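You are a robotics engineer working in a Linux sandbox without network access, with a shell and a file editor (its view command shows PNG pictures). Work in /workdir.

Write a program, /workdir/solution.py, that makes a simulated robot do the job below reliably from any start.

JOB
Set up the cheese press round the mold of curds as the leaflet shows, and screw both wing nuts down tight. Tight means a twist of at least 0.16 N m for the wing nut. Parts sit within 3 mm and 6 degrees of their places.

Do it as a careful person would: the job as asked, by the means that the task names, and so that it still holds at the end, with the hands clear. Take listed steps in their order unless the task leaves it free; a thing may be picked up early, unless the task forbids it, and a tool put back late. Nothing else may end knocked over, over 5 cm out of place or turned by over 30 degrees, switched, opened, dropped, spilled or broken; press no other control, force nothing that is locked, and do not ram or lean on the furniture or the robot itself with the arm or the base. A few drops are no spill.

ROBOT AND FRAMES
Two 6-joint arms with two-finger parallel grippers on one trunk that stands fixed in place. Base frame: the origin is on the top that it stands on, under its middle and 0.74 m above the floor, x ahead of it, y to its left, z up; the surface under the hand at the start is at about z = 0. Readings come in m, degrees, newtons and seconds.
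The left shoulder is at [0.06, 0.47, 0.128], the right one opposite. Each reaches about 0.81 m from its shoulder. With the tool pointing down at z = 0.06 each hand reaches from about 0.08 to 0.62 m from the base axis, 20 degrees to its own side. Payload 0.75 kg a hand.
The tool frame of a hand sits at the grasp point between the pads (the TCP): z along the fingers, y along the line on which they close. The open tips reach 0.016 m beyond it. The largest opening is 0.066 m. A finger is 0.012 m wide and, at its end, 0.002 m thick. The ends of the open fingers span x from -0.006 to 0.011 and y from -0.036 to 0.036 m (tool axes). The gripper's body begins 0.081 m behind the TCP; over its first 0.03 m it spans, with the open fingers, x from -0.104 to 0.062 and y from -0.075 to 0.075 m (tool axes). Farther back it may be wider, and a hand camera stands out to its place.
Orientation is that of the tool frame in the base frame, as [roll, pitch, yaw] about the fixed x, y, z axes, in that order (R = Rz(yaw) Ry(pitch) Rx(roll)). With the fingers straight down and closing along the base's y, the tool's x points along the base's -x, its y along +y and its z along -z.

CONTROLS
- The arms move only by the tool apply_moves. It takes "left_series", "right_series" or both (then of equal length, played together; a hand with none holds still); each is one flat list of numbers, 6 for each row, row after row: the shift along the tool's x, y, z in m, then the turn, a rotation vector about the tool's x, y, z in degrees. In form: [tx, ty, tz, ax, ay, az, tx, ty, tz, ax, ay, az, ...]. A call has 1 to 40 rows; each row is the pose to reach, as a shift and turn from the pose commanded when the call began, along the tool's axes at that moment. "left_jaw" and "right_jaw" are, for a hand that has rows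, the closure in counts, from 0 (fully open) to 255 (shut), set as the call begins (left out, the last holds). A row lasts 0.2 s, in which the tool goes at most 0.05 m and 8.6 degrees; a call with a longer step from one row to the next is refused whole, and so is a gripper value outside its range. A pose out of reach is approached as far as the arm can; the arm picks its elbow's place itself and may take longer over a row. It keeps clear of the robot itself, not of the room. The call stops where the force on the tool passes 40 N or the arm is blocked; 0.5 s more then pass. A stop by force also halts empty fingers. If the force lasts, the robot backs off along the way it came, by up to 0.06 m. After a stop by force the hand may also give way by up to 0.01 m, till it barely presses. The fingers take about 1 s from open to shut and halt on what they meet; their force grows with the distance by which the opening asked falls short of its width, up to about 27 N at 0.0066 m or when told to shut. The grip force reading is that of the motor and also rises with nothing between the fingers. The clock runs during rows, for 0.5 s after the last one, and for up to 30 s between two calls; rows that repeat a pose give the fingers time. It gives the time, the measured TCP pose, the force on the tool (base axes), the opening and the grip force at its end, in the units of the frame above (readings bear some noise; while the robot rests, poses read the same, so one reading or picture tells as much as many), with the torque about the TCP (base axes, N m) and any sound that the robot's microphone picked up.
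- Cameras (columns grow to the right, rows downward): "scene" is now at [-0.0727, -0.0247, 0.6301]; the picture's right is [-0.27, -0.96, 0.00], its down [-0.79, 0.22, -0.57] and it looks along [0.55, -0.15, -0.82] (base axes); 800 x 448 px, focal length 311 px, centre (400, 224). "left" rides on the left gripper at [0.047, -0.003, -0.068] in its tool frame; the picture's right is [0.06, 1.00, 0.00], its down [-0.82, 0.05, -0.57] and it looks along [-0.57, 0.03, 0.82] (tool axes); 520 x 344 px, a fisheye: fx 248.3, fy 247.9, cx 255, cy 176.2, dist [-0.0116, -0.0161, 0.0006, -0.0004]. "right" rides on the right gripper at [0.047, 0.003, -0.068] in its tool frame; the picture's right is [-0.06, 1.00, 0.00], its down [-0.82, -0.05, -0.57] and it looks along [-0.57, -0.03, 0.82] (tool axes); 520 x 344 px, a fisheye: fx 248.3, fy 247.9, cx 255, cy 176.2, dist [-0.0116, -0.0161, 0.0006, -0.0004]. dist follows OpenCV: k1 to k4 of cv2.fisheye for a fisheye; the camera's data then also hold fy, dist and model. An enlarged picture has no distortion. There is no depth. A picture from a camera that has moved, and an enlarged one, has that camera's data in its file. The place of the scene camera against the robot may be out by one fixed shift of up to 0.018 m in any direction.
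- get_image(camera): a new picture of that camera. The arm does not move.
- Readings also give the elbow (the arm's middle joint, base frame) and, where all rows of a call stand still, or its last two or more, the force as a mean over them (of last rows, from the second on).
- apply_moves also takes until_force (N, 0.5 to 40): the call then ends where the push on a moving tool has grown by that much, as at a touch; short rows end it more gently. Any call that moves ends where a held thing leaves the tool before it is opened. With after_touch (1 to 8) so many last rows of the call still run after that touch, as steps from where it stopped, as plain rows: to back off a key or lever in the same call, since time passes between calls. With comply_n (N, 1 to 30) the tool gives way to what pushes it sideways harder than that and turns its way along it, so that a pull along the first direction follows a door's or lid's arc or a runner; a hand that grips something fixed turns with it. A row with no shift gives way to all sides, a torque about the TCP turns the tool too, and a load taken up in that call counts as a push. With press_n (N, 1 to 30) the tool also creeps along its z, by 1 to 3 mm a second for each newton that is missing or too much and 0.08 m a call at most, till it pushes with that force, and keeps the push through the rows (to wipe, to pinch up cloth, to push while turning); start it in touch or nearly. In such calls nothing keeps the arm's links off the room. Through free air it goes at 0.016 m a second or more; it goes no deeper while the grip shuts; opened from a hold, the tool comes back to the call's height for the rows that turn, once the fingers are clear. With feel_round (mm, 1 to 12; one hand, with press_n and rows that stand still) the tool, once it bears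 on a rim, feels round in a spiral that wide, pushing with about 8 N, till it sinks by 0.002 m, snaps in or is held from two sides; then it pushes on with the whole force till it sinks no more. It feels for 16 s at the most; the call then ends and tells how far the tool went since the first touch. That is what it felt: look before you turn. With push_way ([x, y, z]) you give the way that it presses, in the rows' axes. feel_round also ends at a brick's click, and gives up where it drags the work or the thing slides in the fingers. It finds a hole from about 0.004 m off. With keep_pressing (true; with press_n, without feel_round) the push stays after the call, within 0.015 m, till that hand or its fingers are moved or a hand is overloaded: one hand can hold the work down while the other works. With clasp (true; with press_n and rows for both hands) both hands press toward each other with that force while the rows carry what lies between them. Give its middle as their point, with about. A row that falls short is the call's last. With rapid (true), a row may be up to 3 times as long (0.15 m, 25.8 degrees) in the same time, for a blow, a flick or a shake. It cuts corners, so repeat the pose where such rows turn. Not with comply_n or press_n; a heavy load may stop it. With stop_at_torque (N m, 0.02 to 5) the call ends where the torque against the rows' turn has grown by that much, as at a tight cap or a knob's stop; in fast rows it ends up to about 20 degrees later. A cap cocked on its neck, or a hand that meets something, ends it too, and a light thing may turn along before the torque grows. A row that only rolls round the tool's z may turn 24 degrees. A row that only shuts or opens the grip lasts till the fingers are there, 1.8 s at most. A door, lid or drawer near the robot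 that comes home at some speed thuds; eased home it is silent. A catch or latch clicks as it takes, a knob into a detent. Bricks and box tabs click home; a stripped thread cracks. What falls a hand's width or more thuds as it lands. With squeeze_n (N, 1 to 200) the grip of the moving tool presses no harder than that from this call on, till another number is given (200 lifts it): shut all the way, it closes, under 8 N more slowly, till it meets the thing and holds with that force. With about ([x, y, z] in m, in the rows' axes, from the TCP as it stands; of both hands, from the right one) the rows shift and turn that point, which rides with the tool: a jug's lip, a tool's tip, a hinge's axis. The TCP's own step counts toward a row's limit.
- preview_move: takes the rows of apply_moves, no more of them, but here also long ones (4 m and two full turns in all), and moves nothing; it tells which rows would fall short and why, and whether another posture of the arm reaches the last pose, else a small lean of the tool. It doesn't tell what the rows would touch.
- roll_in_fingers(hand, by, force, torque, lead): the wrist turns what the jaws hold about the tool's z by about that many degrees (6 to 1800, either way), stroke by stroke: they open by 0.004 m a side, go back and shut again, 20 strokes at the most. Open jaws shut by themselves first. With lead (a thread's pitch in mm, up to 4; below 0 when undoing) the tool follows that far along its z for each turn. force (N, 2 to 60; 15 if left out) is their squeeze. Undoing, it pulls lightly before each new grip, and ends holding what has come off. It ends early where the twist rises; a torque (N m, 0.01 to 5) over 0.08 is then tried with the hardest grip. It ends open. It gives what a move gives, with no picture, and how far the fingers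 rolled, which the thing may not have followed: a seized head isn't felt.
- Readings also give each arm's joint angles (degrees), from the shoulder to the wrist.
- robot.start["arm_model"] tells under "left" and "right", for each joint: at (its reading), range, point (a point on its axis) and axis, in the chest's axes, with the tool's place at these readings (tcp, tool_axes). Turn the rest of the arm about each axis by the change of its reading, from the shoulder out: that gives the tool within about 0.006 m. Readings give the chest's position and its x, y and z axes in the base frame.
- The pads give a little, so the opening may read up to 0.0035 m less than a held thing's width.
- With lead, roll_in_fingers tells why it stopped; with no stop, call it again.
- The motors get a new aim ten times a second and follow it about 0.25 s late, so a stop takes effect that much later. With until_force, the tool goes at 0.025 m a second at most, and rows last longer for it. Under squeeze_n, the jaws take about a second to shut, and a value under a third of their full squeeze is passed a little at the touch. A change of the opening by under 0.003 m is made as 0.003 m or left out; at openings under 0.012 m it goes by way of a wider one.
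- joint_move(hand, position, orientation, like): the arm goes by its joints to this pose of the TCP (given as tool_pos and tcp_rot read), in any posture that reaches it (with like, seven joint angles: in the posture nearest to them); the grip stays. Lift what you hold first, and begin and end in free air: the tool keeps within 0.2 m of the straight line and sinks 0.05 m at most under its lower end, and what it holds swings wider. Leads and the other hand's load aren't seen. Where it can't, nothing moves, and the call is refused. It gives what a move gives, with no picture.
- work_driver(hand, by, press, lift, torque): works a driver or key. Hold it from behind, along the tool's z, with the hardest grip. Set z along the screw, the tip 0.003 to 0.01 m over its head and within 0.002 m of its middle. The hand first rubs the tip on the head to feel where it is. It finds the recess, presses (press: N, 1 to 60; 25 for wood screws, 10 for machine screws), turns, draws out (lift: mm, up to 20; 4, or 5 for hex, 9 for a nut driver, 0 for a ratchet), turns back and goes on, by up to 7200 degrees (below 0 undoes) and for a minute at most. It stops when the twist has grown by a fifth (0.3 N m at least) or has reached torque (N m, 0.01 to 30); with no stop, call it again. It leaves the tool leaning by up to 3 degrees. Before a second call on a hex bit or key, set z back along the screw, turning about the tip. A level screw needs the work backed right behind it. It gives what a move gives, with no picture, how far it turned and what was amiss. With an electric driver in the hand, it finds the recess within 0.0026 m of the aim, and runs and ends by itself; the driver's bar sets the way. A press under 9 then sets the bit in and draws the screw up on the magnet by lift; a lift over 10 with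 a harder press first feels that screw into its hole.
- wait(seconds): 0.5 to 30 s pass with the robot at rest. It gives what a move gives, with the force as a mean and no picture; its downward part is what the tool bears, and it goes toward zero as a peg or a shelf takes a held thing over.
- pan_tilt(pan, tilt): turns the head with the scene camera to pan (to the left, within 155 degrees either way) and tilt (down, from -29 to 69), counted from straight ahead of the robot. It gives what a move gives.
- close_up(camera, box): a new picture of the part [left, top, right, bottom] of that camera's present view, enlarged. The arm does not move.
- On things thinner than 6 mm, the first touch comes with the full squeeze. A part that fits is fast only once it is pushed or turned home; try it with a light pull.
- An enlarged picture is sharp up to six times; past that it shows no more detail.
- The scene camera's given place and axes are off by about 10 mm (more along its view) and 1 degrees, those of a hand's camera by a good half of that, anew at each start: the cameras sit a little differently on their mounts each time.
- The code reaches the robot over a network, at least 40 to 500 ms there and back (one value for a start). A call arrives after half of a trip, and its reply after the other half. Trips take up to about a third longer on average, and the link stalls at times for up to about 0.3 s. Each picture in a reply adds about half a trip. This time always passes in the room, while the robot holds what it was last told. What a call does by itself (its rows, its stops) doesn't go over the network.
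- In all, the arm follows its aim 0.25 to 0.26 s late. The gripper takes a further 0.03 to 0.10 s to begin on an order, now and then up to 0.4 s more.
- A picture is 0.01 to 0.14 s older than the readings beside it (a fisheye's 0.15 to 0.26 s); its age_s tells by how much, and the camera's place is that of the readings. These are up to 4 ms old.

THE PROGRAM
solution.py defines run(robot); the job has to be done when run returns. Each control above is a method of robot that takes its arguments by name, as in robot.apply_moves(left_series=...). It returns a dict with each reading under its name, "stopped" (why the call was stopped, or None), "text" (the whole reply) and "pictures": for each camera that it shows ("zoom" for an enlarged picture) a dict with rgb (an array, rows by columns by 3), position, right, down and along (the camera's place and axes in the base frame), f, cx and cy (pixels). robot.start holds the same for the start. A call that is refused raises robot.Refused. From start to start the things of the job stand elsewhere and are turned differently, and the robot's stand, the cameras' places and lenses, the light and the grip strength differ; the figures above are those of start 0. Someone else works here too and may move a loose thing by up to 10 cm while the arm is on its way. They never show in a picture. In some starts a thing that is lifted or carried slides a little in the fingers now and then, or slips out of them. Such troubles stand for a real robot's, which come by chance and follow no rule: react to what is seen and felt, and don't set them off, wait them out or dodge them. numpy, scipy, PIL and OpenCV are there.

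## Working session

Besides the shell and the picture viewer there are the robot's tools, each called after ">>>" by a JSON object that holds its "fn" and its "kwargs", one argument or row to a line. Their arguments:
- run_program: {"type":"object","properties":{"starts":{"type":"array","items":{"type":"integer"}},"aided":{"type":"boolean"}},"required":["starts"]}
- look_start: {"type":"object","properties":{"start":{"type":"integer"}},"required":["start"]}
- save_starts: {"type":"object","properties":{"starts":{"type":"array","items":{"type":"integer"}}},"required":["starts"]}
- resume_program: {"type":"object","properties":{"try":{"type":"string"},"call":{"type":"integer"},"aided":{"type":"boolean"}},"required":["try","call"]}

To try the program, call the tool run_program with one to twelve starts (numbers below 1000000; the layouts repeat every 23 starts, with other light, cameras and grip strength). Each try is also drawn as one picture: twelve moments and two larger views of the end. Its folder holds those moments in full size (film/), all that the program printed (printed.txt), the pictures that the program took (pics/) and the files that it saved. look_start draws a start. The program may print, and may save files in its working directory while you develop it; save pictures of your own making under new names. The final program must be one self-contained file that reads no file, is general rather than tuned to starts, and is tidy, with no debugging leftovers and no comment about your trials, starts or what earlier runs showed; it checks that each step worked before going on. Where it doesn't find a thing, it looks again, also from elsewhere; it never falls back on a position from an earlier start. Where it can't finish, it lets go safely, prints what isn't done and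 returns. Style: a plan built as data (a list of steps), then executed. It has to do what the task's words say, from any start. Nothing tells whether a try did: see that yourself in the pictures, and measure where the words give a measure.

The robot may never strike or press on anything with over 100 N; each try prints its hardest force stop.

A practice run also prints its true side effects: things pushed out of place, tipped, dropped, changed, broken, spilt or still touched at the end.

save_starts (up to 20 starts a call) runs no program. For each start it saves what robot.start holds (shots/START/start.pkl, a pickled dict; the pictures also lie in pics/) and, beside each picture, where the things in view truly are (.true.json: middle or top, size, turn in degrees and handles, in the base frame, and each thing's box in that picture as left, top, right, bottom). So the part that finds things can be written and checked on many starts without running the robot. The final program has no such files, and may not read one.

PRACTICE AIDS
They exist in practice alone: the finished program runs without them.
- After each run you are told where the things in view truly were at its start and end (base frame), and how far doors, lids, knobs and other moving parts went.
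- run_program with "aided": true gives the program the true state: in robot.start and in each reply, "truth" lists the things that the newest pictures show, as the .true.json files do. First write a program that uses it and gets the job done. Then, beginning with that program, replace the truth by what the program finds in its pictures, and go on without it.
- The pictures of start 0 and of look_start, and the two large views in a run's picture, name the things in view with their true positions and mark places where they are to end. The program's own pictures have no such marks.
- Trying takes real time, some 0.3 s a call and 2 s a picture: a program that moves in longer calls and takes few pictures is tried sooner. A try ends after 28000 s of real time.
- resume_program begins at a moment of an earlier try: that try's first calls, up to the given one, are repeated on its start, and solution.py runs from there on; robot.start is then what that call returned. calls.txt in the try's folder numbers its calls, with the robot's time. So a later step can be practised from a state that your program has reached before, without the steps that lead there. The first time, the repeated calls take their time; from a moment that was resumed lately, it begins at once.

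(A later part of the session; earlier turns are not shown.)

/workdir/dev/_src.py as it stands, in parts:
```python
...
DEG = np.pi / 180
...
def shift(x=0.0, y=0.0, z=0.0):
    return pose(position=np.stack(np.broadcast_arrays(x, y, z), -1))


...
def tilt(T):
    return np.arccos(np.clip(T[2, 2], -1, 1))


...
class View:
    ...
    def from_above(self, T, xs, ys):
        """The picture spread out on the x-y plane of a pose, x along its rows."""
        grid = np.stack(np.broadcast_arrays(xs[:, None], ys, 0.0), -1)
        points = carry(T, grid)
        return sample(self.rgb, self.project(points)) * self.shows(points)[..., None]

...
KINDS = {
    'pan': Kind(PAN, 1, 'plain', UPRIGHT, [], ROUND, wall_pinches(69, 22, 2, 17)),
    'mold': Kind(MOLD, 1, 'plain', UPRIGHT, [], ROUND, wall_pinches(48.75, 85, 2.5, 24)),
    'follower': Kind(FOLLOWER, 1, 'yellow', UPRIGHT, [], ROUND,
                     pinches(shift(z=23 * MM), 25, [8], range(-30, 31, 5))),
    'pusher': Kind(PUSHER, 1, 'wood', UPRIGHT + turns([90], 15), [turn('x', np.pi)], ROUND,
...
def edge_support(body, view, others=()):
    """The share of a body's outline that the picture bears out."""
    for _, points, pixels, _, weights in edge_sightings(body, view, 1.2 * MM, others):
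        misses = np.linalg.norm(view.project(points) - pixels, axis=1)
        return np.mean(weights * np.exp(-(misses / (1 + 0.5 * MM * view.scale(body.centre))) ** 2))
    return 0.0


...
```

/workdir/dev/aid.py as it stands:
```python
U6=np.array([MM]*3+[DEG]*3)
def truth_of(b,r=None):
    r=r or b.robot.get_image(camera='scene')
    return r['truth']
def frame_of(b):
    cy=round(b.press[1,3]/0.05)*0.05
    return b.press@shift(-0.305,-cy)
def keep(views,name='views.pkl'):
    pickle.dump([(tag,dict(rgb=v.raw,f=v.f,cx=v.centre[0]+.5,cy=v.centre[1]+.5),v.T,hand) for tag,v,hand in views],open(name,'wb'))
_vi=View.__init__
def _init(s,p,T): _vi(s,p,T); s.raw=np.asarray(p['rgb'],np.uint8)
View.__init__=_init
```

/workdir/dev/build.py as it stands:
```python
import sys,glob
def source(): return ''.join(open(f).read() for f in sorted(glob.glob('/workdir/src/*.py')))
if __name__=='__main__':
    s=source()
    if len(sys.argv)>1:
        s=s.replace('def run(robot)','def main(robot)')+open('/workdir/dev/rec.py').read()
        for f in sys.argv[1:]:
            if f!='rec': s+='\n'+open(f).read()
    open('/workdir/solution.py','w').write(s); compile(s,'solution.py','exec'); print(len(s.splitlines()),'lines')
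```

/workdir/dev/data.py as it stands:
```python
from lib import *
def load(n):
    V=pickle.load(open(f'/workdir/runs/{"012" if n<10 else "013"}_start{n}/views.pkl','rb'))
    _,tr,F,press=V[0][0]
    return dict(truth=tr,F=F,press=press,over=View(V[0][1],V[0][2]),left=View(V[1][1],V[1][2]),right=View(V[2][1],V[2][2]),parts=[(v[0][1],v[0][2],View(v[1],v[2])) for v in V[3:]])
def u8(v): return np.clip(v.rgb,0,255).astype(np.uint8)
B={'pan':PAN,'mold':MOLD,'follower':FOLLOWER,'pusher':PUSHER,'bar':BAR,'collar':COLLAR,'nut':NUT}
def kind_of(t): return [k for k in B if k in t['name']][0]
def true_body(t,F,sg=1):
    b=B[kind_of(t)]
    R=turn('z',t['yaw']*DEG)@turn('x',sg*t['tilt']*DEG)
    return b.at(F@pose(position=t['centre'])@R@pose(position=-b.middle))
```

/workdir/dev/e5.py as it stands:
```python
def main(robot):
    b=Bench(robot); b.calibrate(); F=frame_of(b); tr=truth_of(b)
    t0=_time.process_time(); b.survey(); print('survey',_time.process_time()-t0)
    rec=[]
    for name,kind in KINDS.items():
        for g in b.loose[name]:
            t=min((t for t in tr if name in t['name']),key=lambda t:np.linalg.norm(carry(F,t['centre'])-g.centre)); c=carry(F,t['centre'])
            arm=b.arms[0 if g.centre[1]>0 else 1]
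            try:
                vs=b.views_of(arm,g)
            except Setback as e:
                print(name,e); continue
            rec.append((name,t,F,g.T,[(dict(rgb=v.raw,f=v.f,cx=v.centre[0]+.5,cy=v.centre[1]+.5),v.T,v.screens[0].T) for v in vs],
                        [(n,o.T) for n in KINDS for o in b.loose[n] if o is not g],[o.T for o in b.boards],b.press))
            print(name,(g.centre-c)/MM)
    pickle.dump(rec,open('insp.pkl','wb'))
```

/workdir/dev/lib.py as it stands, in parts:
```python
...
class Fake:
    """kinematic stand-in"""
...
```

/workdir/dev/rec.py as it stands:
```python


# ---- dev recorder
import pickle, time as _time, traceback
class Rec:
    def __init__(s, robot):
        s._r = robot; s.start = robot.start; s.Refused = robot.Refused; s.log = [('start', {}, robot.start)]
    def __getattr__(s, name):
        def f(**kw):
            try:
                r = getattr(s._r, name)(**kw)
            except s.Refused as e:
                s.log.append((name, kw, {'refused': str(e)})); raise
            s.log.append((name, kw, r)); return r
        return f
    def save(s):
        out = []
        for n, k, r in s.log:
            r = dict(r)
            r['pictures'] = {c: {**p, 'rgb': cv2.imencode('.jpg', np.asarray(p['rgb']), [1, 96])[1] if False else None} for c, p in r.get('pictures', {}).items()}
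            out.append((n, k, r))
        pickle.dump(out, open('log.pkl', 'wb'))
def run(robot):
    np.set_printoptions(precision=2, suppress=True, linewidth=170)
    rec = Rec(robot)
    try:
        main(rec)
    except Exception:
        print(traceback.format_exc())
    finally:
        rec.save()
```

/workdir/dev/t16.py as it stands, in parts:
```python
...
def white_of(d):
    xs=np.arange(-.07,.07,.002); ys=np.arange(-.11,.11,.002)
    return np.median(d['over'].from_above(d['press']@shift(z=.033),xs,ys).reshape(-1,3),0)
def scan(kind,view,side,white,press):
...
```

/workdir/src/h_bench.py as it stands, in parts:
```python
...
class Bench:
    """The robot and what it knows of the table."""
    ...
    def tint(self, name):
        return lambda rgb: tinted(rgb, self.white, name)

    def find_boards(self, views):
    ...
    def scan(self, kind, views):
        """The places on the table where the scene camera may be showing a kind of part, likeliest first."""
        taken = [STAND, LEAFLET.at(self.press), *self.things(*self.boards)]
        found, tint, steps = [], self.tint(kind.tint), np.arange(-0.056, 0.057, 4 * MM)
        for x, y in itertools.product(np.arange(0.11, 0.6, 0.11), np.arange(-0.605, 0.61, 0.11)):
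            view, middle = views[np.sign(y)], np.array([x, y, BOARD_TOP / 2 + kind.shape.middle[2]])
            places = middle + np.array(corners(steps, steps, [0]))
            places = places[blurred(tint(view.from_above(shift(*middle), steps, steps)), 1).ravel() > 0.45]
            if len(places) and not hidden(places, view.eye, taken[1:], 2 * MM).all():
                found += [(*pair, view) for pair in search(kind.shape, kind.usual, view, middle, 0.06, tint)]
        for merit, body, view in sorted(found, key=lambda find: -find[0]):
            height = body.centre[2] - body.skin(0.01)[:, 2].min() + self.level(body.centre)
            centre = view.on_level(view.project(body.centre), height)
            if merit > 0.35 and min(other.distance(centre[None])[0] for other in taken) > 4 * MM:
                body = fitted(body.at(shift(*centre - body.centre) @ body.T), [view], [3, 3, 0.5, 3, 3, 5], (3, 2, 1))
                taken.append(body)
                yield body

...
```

View /workdir/pics/m.png

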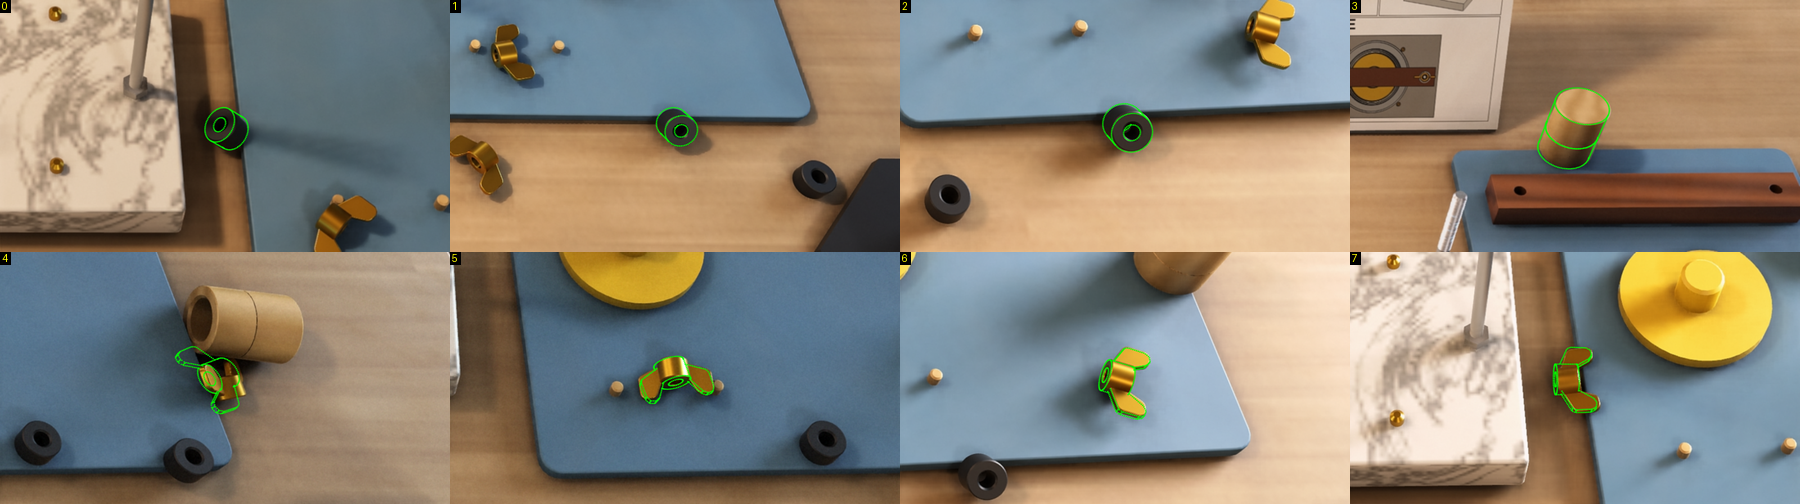

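```bash
cd /workdir/dev; cat > t20.py <<'E'
from data import *
from t16 import white_of
n=12; d=load(n); b=Bench(Fake(n)); b.press=d['press']; b.white=white_of(d); V={1:d['left'],-1:d['right']}; b.find_boards(V)
kind=KINDS['collar']; c=[c for t,c,v in d['parts'] if kind_of(t)=='collar']; print(c,b.press[:3,3])
for g in itertools.islice(b.scan(kind,V),5): print(g.centre,tilt(g.T)/DEG,edge_support(g,V[-1]))
steps=np.arange(-0.03,0.03,.004)
print(b.tint('black')(V[-1].from_above(shift(*c[0]),steps,steps)))
print(np.log((V[-1].from_above(shift(*c[0]),steps,steps)+8)/(b.white+8))[7])
E
python3 t20.py
```

```text
[array([ 0.3 , -0.12,  0.01]), array([ 0.18, -0.41,  0.01])] [0.31 0.04 0.  ]
[ 0.18 -0.41  0.01] 0.4800677188839363 0.9161683445763233
[ 0.27 -0.44  0.01] 87.95749962988941 0.6717749545160072
[ 0.3  -0.12  0.01] 43.26324895887562 0.8204363348790756
[ 0.42 -0.39  0.02] 45.25559287240317 0.8720128439193432
[ 0.43 -0.36  0.02] 45.596575096424594 0.8926652992265529
[[0.02 0.03 0.02 0.03 0.02 0.09 0.32 0.11 0.04 0.17 0.6  0.67 0.74 0.74 0.9 ]
 [0.03 0.02 0.03 0.03 0.03 0.13 0.37 0.16 0.1  0.32 0.55 0.69 0.61 0.71 0.95]
 [0.03 0.03 0.03 0.03 0.03 0.12 0.57 0.23 0.2  0.43 0.62 0.72 0.72 0.78 0.94]
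 [0.04 0.04 0.04 0.03 0.05 0.23 0.69 0.44 0.35 0.45 0.74 0.75 0.65 0.75 0.95]
 [0.09 0.08 0.07 0.06 0.08 0.39 0.95 0.73 0.58 0.76 0.88 0.81 0.73 0.87 0.96]
 [0.14 0.14 0.16 0.2  0.33 0.83 1.   1.   0.98 0.94 0.91 0.88 0.72 0.85 0.97]
 [0.13 0.15 0.21 0.3  0.38 1.   1.   1.   0.94 0.93 0.99 0.88 0.87 0.84 0.97]
 [0.09 0.11 0.17 0.28 0.46 1.   1.   0.95 0.99 1.   0.99 0.9  0.84 0.89 0.98]
 [0.05 0.05 0.07 0.11 0.25 1.   1.   1.   1.   1.   1.   0.88 0.86 0.85 0.97]
 [0.03 0.03 0.04 0.04 0.06 0.96 0.99 1.   1.   1.   0.99 0.87 0.87 0.88 0.97]
 [0.03 0.03 0.03 0.04 0.05 0.17 0.99 0.99 0.99 0.96 0.89 0.88 0.85 0.86 0.96]
 [0.02 0.02 0.03 0.03 0.04 0.18 0.54 0.68 0.5  0.4  0.72 0.81 0.8  0.8  0.92]
 [0.02 0.02 0.03 0.03 0.03 0.11 0.19 0.05 0.04 0.21 0.69 0.72 0.81 0.78 0.92]
 [0.03 0.03 0.03 0.03 0.03 0.08 0.07 0.03 0.03 0.23 0.67 0.79 0.84 0.78 0.88]
 [0.02 0.03 0.02 0.03 0.03 0.1  0.06 0.02 0.02 0.15 0.69 0.72 0.76 0.79 0.85]]
[[-1.   -0.72 -0.52]
 [-1.02 -0.74 -0.54]
 [-1.08 -0.8  -0.59]
 [-1.17 -0.88 -0.65]
 [-1.26 -0.98 -0.76]
 [-2.19 -2.04 -1.86]
 [-2.02 -1.99 -1.9 ]
 [-1.34 -1.37 -1.37]
 [-1.57 -1.6  -1.59]
 [-1.7  -1.73 -1.71]
 [-1.57 -1.62 -1.62]
 [-1.67 -1.86 -2.05]
 [-1.55 -1.73 -1.95]
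 [-1.55 -1.73 -1.92]
 [-1.41 -1.51 -1.57]]
```

```bash
cd /workdir; sed -i 's/for other in taken) > 4 \* MM:/for other in taken) > 0.9 * body.half.min():/' src/h_bench.py; python3 dev/build.py dev/aid.py dev/e5.py
```

```text
1134 lines
```

>>> {"fn": "run_program", "kwargs": {
  "starts": [2,3,14,16,19],
  "aided": true
}}

```text
start 2: the program ran to its end; ended at 24 s after 10 calls; force stops 0; side effects: none; picture: runs/014_start2/film.png
truly, at the start (base frame, m): drip pan middle [0.176, 0.309, 0.019], turned -142.0 degrees; cheese mold middle [0.459, 0.353, 0.053], turned 38.0 degrees; follower disc middle [0.341, -0.187, 0.026], turned -88.0 degrees; pusher block middle [0.317, -0.385, 0.035], turned 34.0 degrees; cross bar middle [0.468, -0.361, 0.02], turned -43.0 degrees; thrust collar middle [0.184, -0.24, 0.012], turned 90.0 degrees; thrust collar middle [0.148, -0.138, 0.007], turned 92.0 degrees; wing nut middle [0.237, -0.331, 0.019], turned -21.0 degrees; wing nut middle [0.288, -0.11, 0.011], turned 1.0 degrees; cheese press base middle [0.305, 0.05, 0.095], turned -90.0 degrees; blue peg board middle [0.359, -0.252, 0.009], turned -88.0 degrees; cheese press leaflet middle [0.645, 0.05, 0.133], turned -90.0 degrees; blue cutting board middle [0.357, 0.352, 0.005], turned -91.0 degrees
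truly, at the end (base frame, m): drip pan middle [0.176, 0.309, 0.019], turned -142.0 degrees; cheese mold middle [0.459, 0.353, 0.053], turned 38.0 degrees; follower disc middle [0.341, -0.187, 0.026], turned -88.0 degrees; pusher block middle [0.317, -0.385, 0.035], turned 34.0 degrees; cross bar middle [0.468, -0.361, 0.02], turned -43.0 degrees; thrust collar middle [0.184, -0.24, 0.012], turned 90.0 degrees; thrust collar middle [0.148, -0.138, 0.007], turned 92.0 degrees; wing nut middle [0.237, -0.331, 0.019], turned -21.0 degrees; wing nut middle [0.288, -0.11, 0.011], turned 1.0 degrees; cheese press base middle [0.305, 0.05, 0.095], turned -90.0 degrees; blue cutting board middle [0.357, 0.352, 0.005], turned -91.0 degrees; blue peg board middle [0.359, -0.252, 0.009], turned -88.0 degrees
Traceback (most recent call last):
  File "solution.py", line 1100, in run
    main(rec)
    ~~~~^^^^^
  File "solution.py", line 1120, in main
    b=Bench(robot); b.calibrate(); F=frame_of(b); tr=truth_of(b)
                    ~~~~~~~~~~~^^
  File "solution.py", line 996, in calibrate
    view = arm.look(carry(self.press, corners((-0.1, 0.1), (-0.14, 0.14), [SLAB[2]])))
  File "solution.py", line 522, in look
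    return View(picture, self.T @ self.mount, [fingers(self.gap).at(self.T)] + self.carried())
TypeError: _init() takes 3 positional arguments but 4 were given

start 3: the program ran to its end; ended at 21 s after 9 calls; force stops 0; side effects: none; picture: runs/014_start3/film.png
truly, at the start (base frame, m): drip pan middle [0.197, 0.323, 0.021], turned 103.0 degrees; cheese mold middle [0.487, 0.349, 0.053], turned 167.0 degrees; follower disc middle [0.34, -0.19, 0.026], turned -90.0 degrees; pusher block middle [0.326, -0.363, 0.035], turned 103.0 degrees; cross bar middle [0.474, -0.207, 0.02], turned 69.0 degrees; thrust collar middle [0.155, -0.31, 0.007], turned 103.0 degrees; thrust collar middle [0.168, -0.132, 0.01], turned -86.0 degrees; wing nut middle [0.138, -0.135, 0.009], turned 62.0 degrees; wing nut middle [0.175, -0.39, 0.009], turned 148.0 degrees; cheese press base middle [0.305, 0.05, 0.095], turned -90.0 degrees; blue peg board middle [0.355, -0.255, 0.009], turned -90.0 degrees; cheese press leaflet middle [0.645, 0.05, 0.133], turned -90.0 degrees; blue cutting board middle [0.345, 0.347, 0.005], turned -84.0 degrees
truly, at the end (base frame, m): drip pan middle [0.197, 0.323, 0.021], turned 103.0 degrees; cheese mold middle [0.487, 0.349, 0.053], turned 167.0 degrees; follower disc middle [0.34, -0.19, 0.026], turned -90.0 degrees; pusher block middle [0.326, -0.363, 0.035], turned 103.0 degrees; cross bar middle [0.474, -0.207, 0.02], turned 69.0 degrees; thrust collar middle [0.155, -0.31, 0.007], turned 103.0 degrees; thrust collar middle [0.168, -0.132, 0.01], turned -86.0 degrees; wing nut middle [0.138, -0.135, 0.009], turned 62.0 degrees; wing nut middle [0.175, -0.39, 0.009], turned 148.0 degrees; cheese press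 base middle [0.305, 0.05, 0.095], turned -90.0 degrees; blue cutting board middle [0.345, 0.347, 0.005], turned -84.0 degrees; blue peg board middle [0.355, -0.255, 0.009], turned -90.0 degrees; cheese press leaflet middle [0.645, 0.05, 0.133], turned -90.0 degrees
Traceback (most recent call last):
  File "solution.py", line 1100, in run
    main(rec)
    ~~~~^^^^^
  File "solution.py", line 1120, in main
    b=Bench(robot); b.calibrate(); F=frame_of(b); tr=truth_of(b)
                    ~~~~~~~~~~~^^
  File "solution.py", line 996, in calibrate
    view = arm.look(carry(self.press, corners((-0.1, 0.1), (-0.14, 0.14), [SLAB[2]])))
  File "solution.py", line 522, in look
    return View(picture, self.T @ self.mount, [fingers(self.gap).at(self.T)] + self.carried())
TypeError: _init() takes 3 positional arguments but 4 were given

start 14: the program ran to its end; ended at 16 s after 9 calls; force stops 0; side effects: none; picture: runs/014_start14/film.png
truly, at the start (base frame, m): drip pan middle [0.235, 0.285, 0.021], turned -74.0 degrees; cheese mold middle [0.443, 0.248, 0.053], turned -33.0 degrees; follower disc middle [0.312, -0.251, 0.026], turned -58.0 degrees; pusher block middle [0.387, -0.421, 0.035], turned 4.0 degrees; cross bar middle [0.455, -0.355, 0.02], turned -90.0 degrees; thrust collar middle [0.293, -0.4, 0.017], turned 89.0 degrees; thrust collar middle [0.196, -0.354, 0.017], turned -155.0 degrees; wing nut middle [0.179, -0.262, 0.01], turned -103.0 degrees; wing nut middle [0.224, -0.508, 0.009], turned 28.0 degrees; blue cutting board middle [0.308, 0.249, 0.005], turned -96.0 degrees; blue peg board middle [0.355, -0.355, 0.009], turned -90.0 degrees
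truly, at the end (base frame, m): drip pan middle [0.235, 0.285, 0.021], turned -74.0 degrees; cheese mold middle [0.443, 0.248, 0.053], turned -33.0 degrees; follower disc middle [0.312, -0.251, 0.026], turned -58.0 degrees; pusher block middle [0.387, -0.421, 0.035], turned 4.0 degrees; cross bar middle [0.455, -0.355, 0.02], turned -90.0 degrees; thrust collar middle [0.293, -0.4, 0.017], turned 89.0 degrees; thrust collar middle [0.196, -0.354, 0.017], turned -155.0 degrees; wing nut middle [0.179, -0.262, 0.01], turned -103.0 degrees; wing nut middle [0.224, -0.508, 0.009], turned 28.0 degrees; cheese press base middle [0.305, -0.05, 0.095], turned -90.0 degrees; cheese press leaflet middle [0.641, -0.051, 0.133], turned -90.0 degrees; blue cutting board middle [0.308, 0.249, 0.005], turned -96.0 degrees; blue peg board middle [0.355, -0.355, 0.009], turned -90.0 degrees
Traceback (most recent call last):
  File "solution.py", line 1100, in run
    main(rec)
    ~~~~^^^^^
  File "solution.py", line 1120, in main
    b=Bench(robot); b.calibrate(); F=frame_of(b); tr=truth_of(b)
                    ~~~~~~~~~~~^^
  File "solution.py", line 996, in calibrate
    view = arm.look(carry(self.press, corners((-0.1, 0.1), (-0.14, 0.14), [SLAB[2]])))
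  File "solution.py", line 522, in look
    return View(picture, self.T @ self.mount, [fingers(self.gap).at(self.T)] + self.carried())
TypeError: _init() takes 3 positional arguments but 4 were given

start 16: the program ran to its end; ended at 16 s after 10 calls; force stops 0; side effects: none; picture: runs/014_start16/film.png
truly, at the start (base frame, m): drip pan middle [0.222, 0.315, 0.021], turned -141.0 degrees; cheese mold middle [0.458, 0.291, 0.053], turned 171.0 degrees; follower disc middle [0.34, -0.29, 0.026], turned -90.0 degrees; pusher block middle [0.556, -0.398, 0.021], turned -81.0 degrees; cross bar middle [0.349, -0.497, 0.02], turned -94.0 degrees; thrust collar middle [0.191, -0.296, 0.017], turned -67.0 degrees; thrust collar middle [0.153, -0.254, 0.007], turned -61.0 degrees; wing nut middle [0.25, -0.434, 0.019], turned -78.0 degrees; wing nut middle [0.167, -0.383, 0.009], turned 117.0 degrees; blue peg board middle [0.355, -0.355, 0.009], turned -90.0 degrees; blue cutting board middle [0.347, 0.276, 0.005], turned -82.0 degrees; cheese press base middle [0.305, -0.05, 0.095], turned -90.0 degrees
truly, at the end (base frame, m): drip pan middle [0.222, 0.315, 0.021], turned -141.0 degrees; cheese mold middle [0.458, 0.291, 0.053], turned 171.0 degrees; follower disc middle [0.34, -0.29, 0.026], turned -90.0 degrees; pusher block middle [0.556, -0.398, 0.021], turned -81.0 degrees; cross bar middle [0.349, -0.497, 0.02], turned -94.0 degrees; thrust collar middle [0.191, -0.296, 0.017], turned -67.0 degrees; thrust collar middle [0.153, -0.254, 0.007], turned -61.0 degrees; wing nut middle [0.25, -0.434, 0.019], turned -78.0 degrees; wing nut middle [0.167, -0.383, 0.009], turned 117.0 degrees; cheese press base middle [0.305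, -0.05, 0.095], turned -90.0 degrees; blue cutting board middle [0.347, 0.276, 0.005], turned -82.0 degrees; blue peg board middle [0.355, -0.355, 0.009], turned -90.0 degrees; cheese press leaflet middle [0.645, -0.05, 0.133], turned -90.0 degrees
Traceback (most recent call last):
  File "solution.py", line 1100, in run
    main(rec)
    ~~~~^^^^^
  File "solution.py", line 1120, in main
    b=Bench(robot); b.calibrate(); F=frame_of(b); tr=truth_of(b)
                    ~~~~~~~~~~~^^
  File "solution.py", line 996, in calibrate
    view = arm.look(carry(self.press, corners((-0.1, 0.1), (-0.14, 0.14), [SLAB[2]])))
  File "solution.py", line 522, in look
    return View(picture, self.T @ self.mount, [fingers(self.gap).at(self.T)] + self.carried())
TypeError: _init() takes 3 positional arguments but 4 were given

start 19: the program ran to its end; ended at 16 s after 9 calls; force stops 0; side effects: none; picture: runs/014_start19/film.png
truly, at the start (base frame, m): drip pan middle [0.196, 0.29, 0.021], turned 19.0 degrees; cheese mold middle [0.456, 0.393, 0.053], turned 167.0 degrees; follower disc middle [0.328, -0.192, 0.026], turned -88.0 degrees; pusher block middle [0.271, -0.426, 0.021], turned 173.0 degrees; cross bar middle [0.445, -0.253, 0.02], turned -88.0 degrees; thrust collar middle [0.194, -0.284, 0.017], turned 31.0 degrees; thrust collar middle [0.185, -0.368, 0.017], turned 73.0 degrees; wing nut middle [0.238, -0.409, 0.012], turned 114.0 degrees; wing nut middle [0.232, -0.204, 0.019], turned -91.0 degrees; blue peg board middle [0.345, -0.256, 0.009], turned -88.0 degrees; blue cutting board middle [0.343, 0.333, 0.005], turned -90.0 degrees
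truly, at the end (base frame, m): drip pan middle [0.196, 0.29, 0.021], turned 19.0 degrees; cheese mold middle [0.456, 0.393, 0.053], turned 167.0 degrees; follower disc middle [0.328, -0.192, 0.026], turned -88.0 degrees; pusher block middle [0.271, -0.426, 0.021], turned 173.0 degrees; cross bar middle [0.445, -0.253, 0.02], turned -88.0 degrees; thrust collar middle [0.194, -0.284, 0.017], turned 31.0 degrees; thrust collar middle [0.185, -0.368, 0.017], turned 73.0 degrees; wing nut middle [0.238, -0.409, 0.012], turned 114.0 degrees; wing nut middle [0.232, -0.204, 0.019], turned -91.0 degrees; cheese press base middle [0.305, 0.05, 0.095], turned -90.0 degrees; blue cutting board middle [0.343, 0.333, 0.005], turned -90.0 degrees; cheese press leaflet middle [0.63, 0.079, 0.133], turned -91.0 degrees; blue peg board middle [0.345, -0.256, 0.009], turned -88.0 degrees
Traceback (most recent call last):
  File "solution.py", line 1100, in run
    main(rec)
    ~~~~^^^^^
  File "solution.py", line 1120, in main
    b=Bench(robot); b.calibrate(); F=frame_of(b); tr=truth_of(b)
                    ~~~~~~~~~~~^^
  File "solution.py", line 996, in calibrate
    view = arm.look(carry(self.press, corners((-0.1, 0.1), (-0.14, 0.14), [SLAB[2]])))
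  File "solution.py", line 522, in look
    return View(picture, self.T @ self.mount, [fingers(self.gap).at(self.T)] + self.carried())
TypeError: _init() takes 3 positional arguments but 4 were given
```

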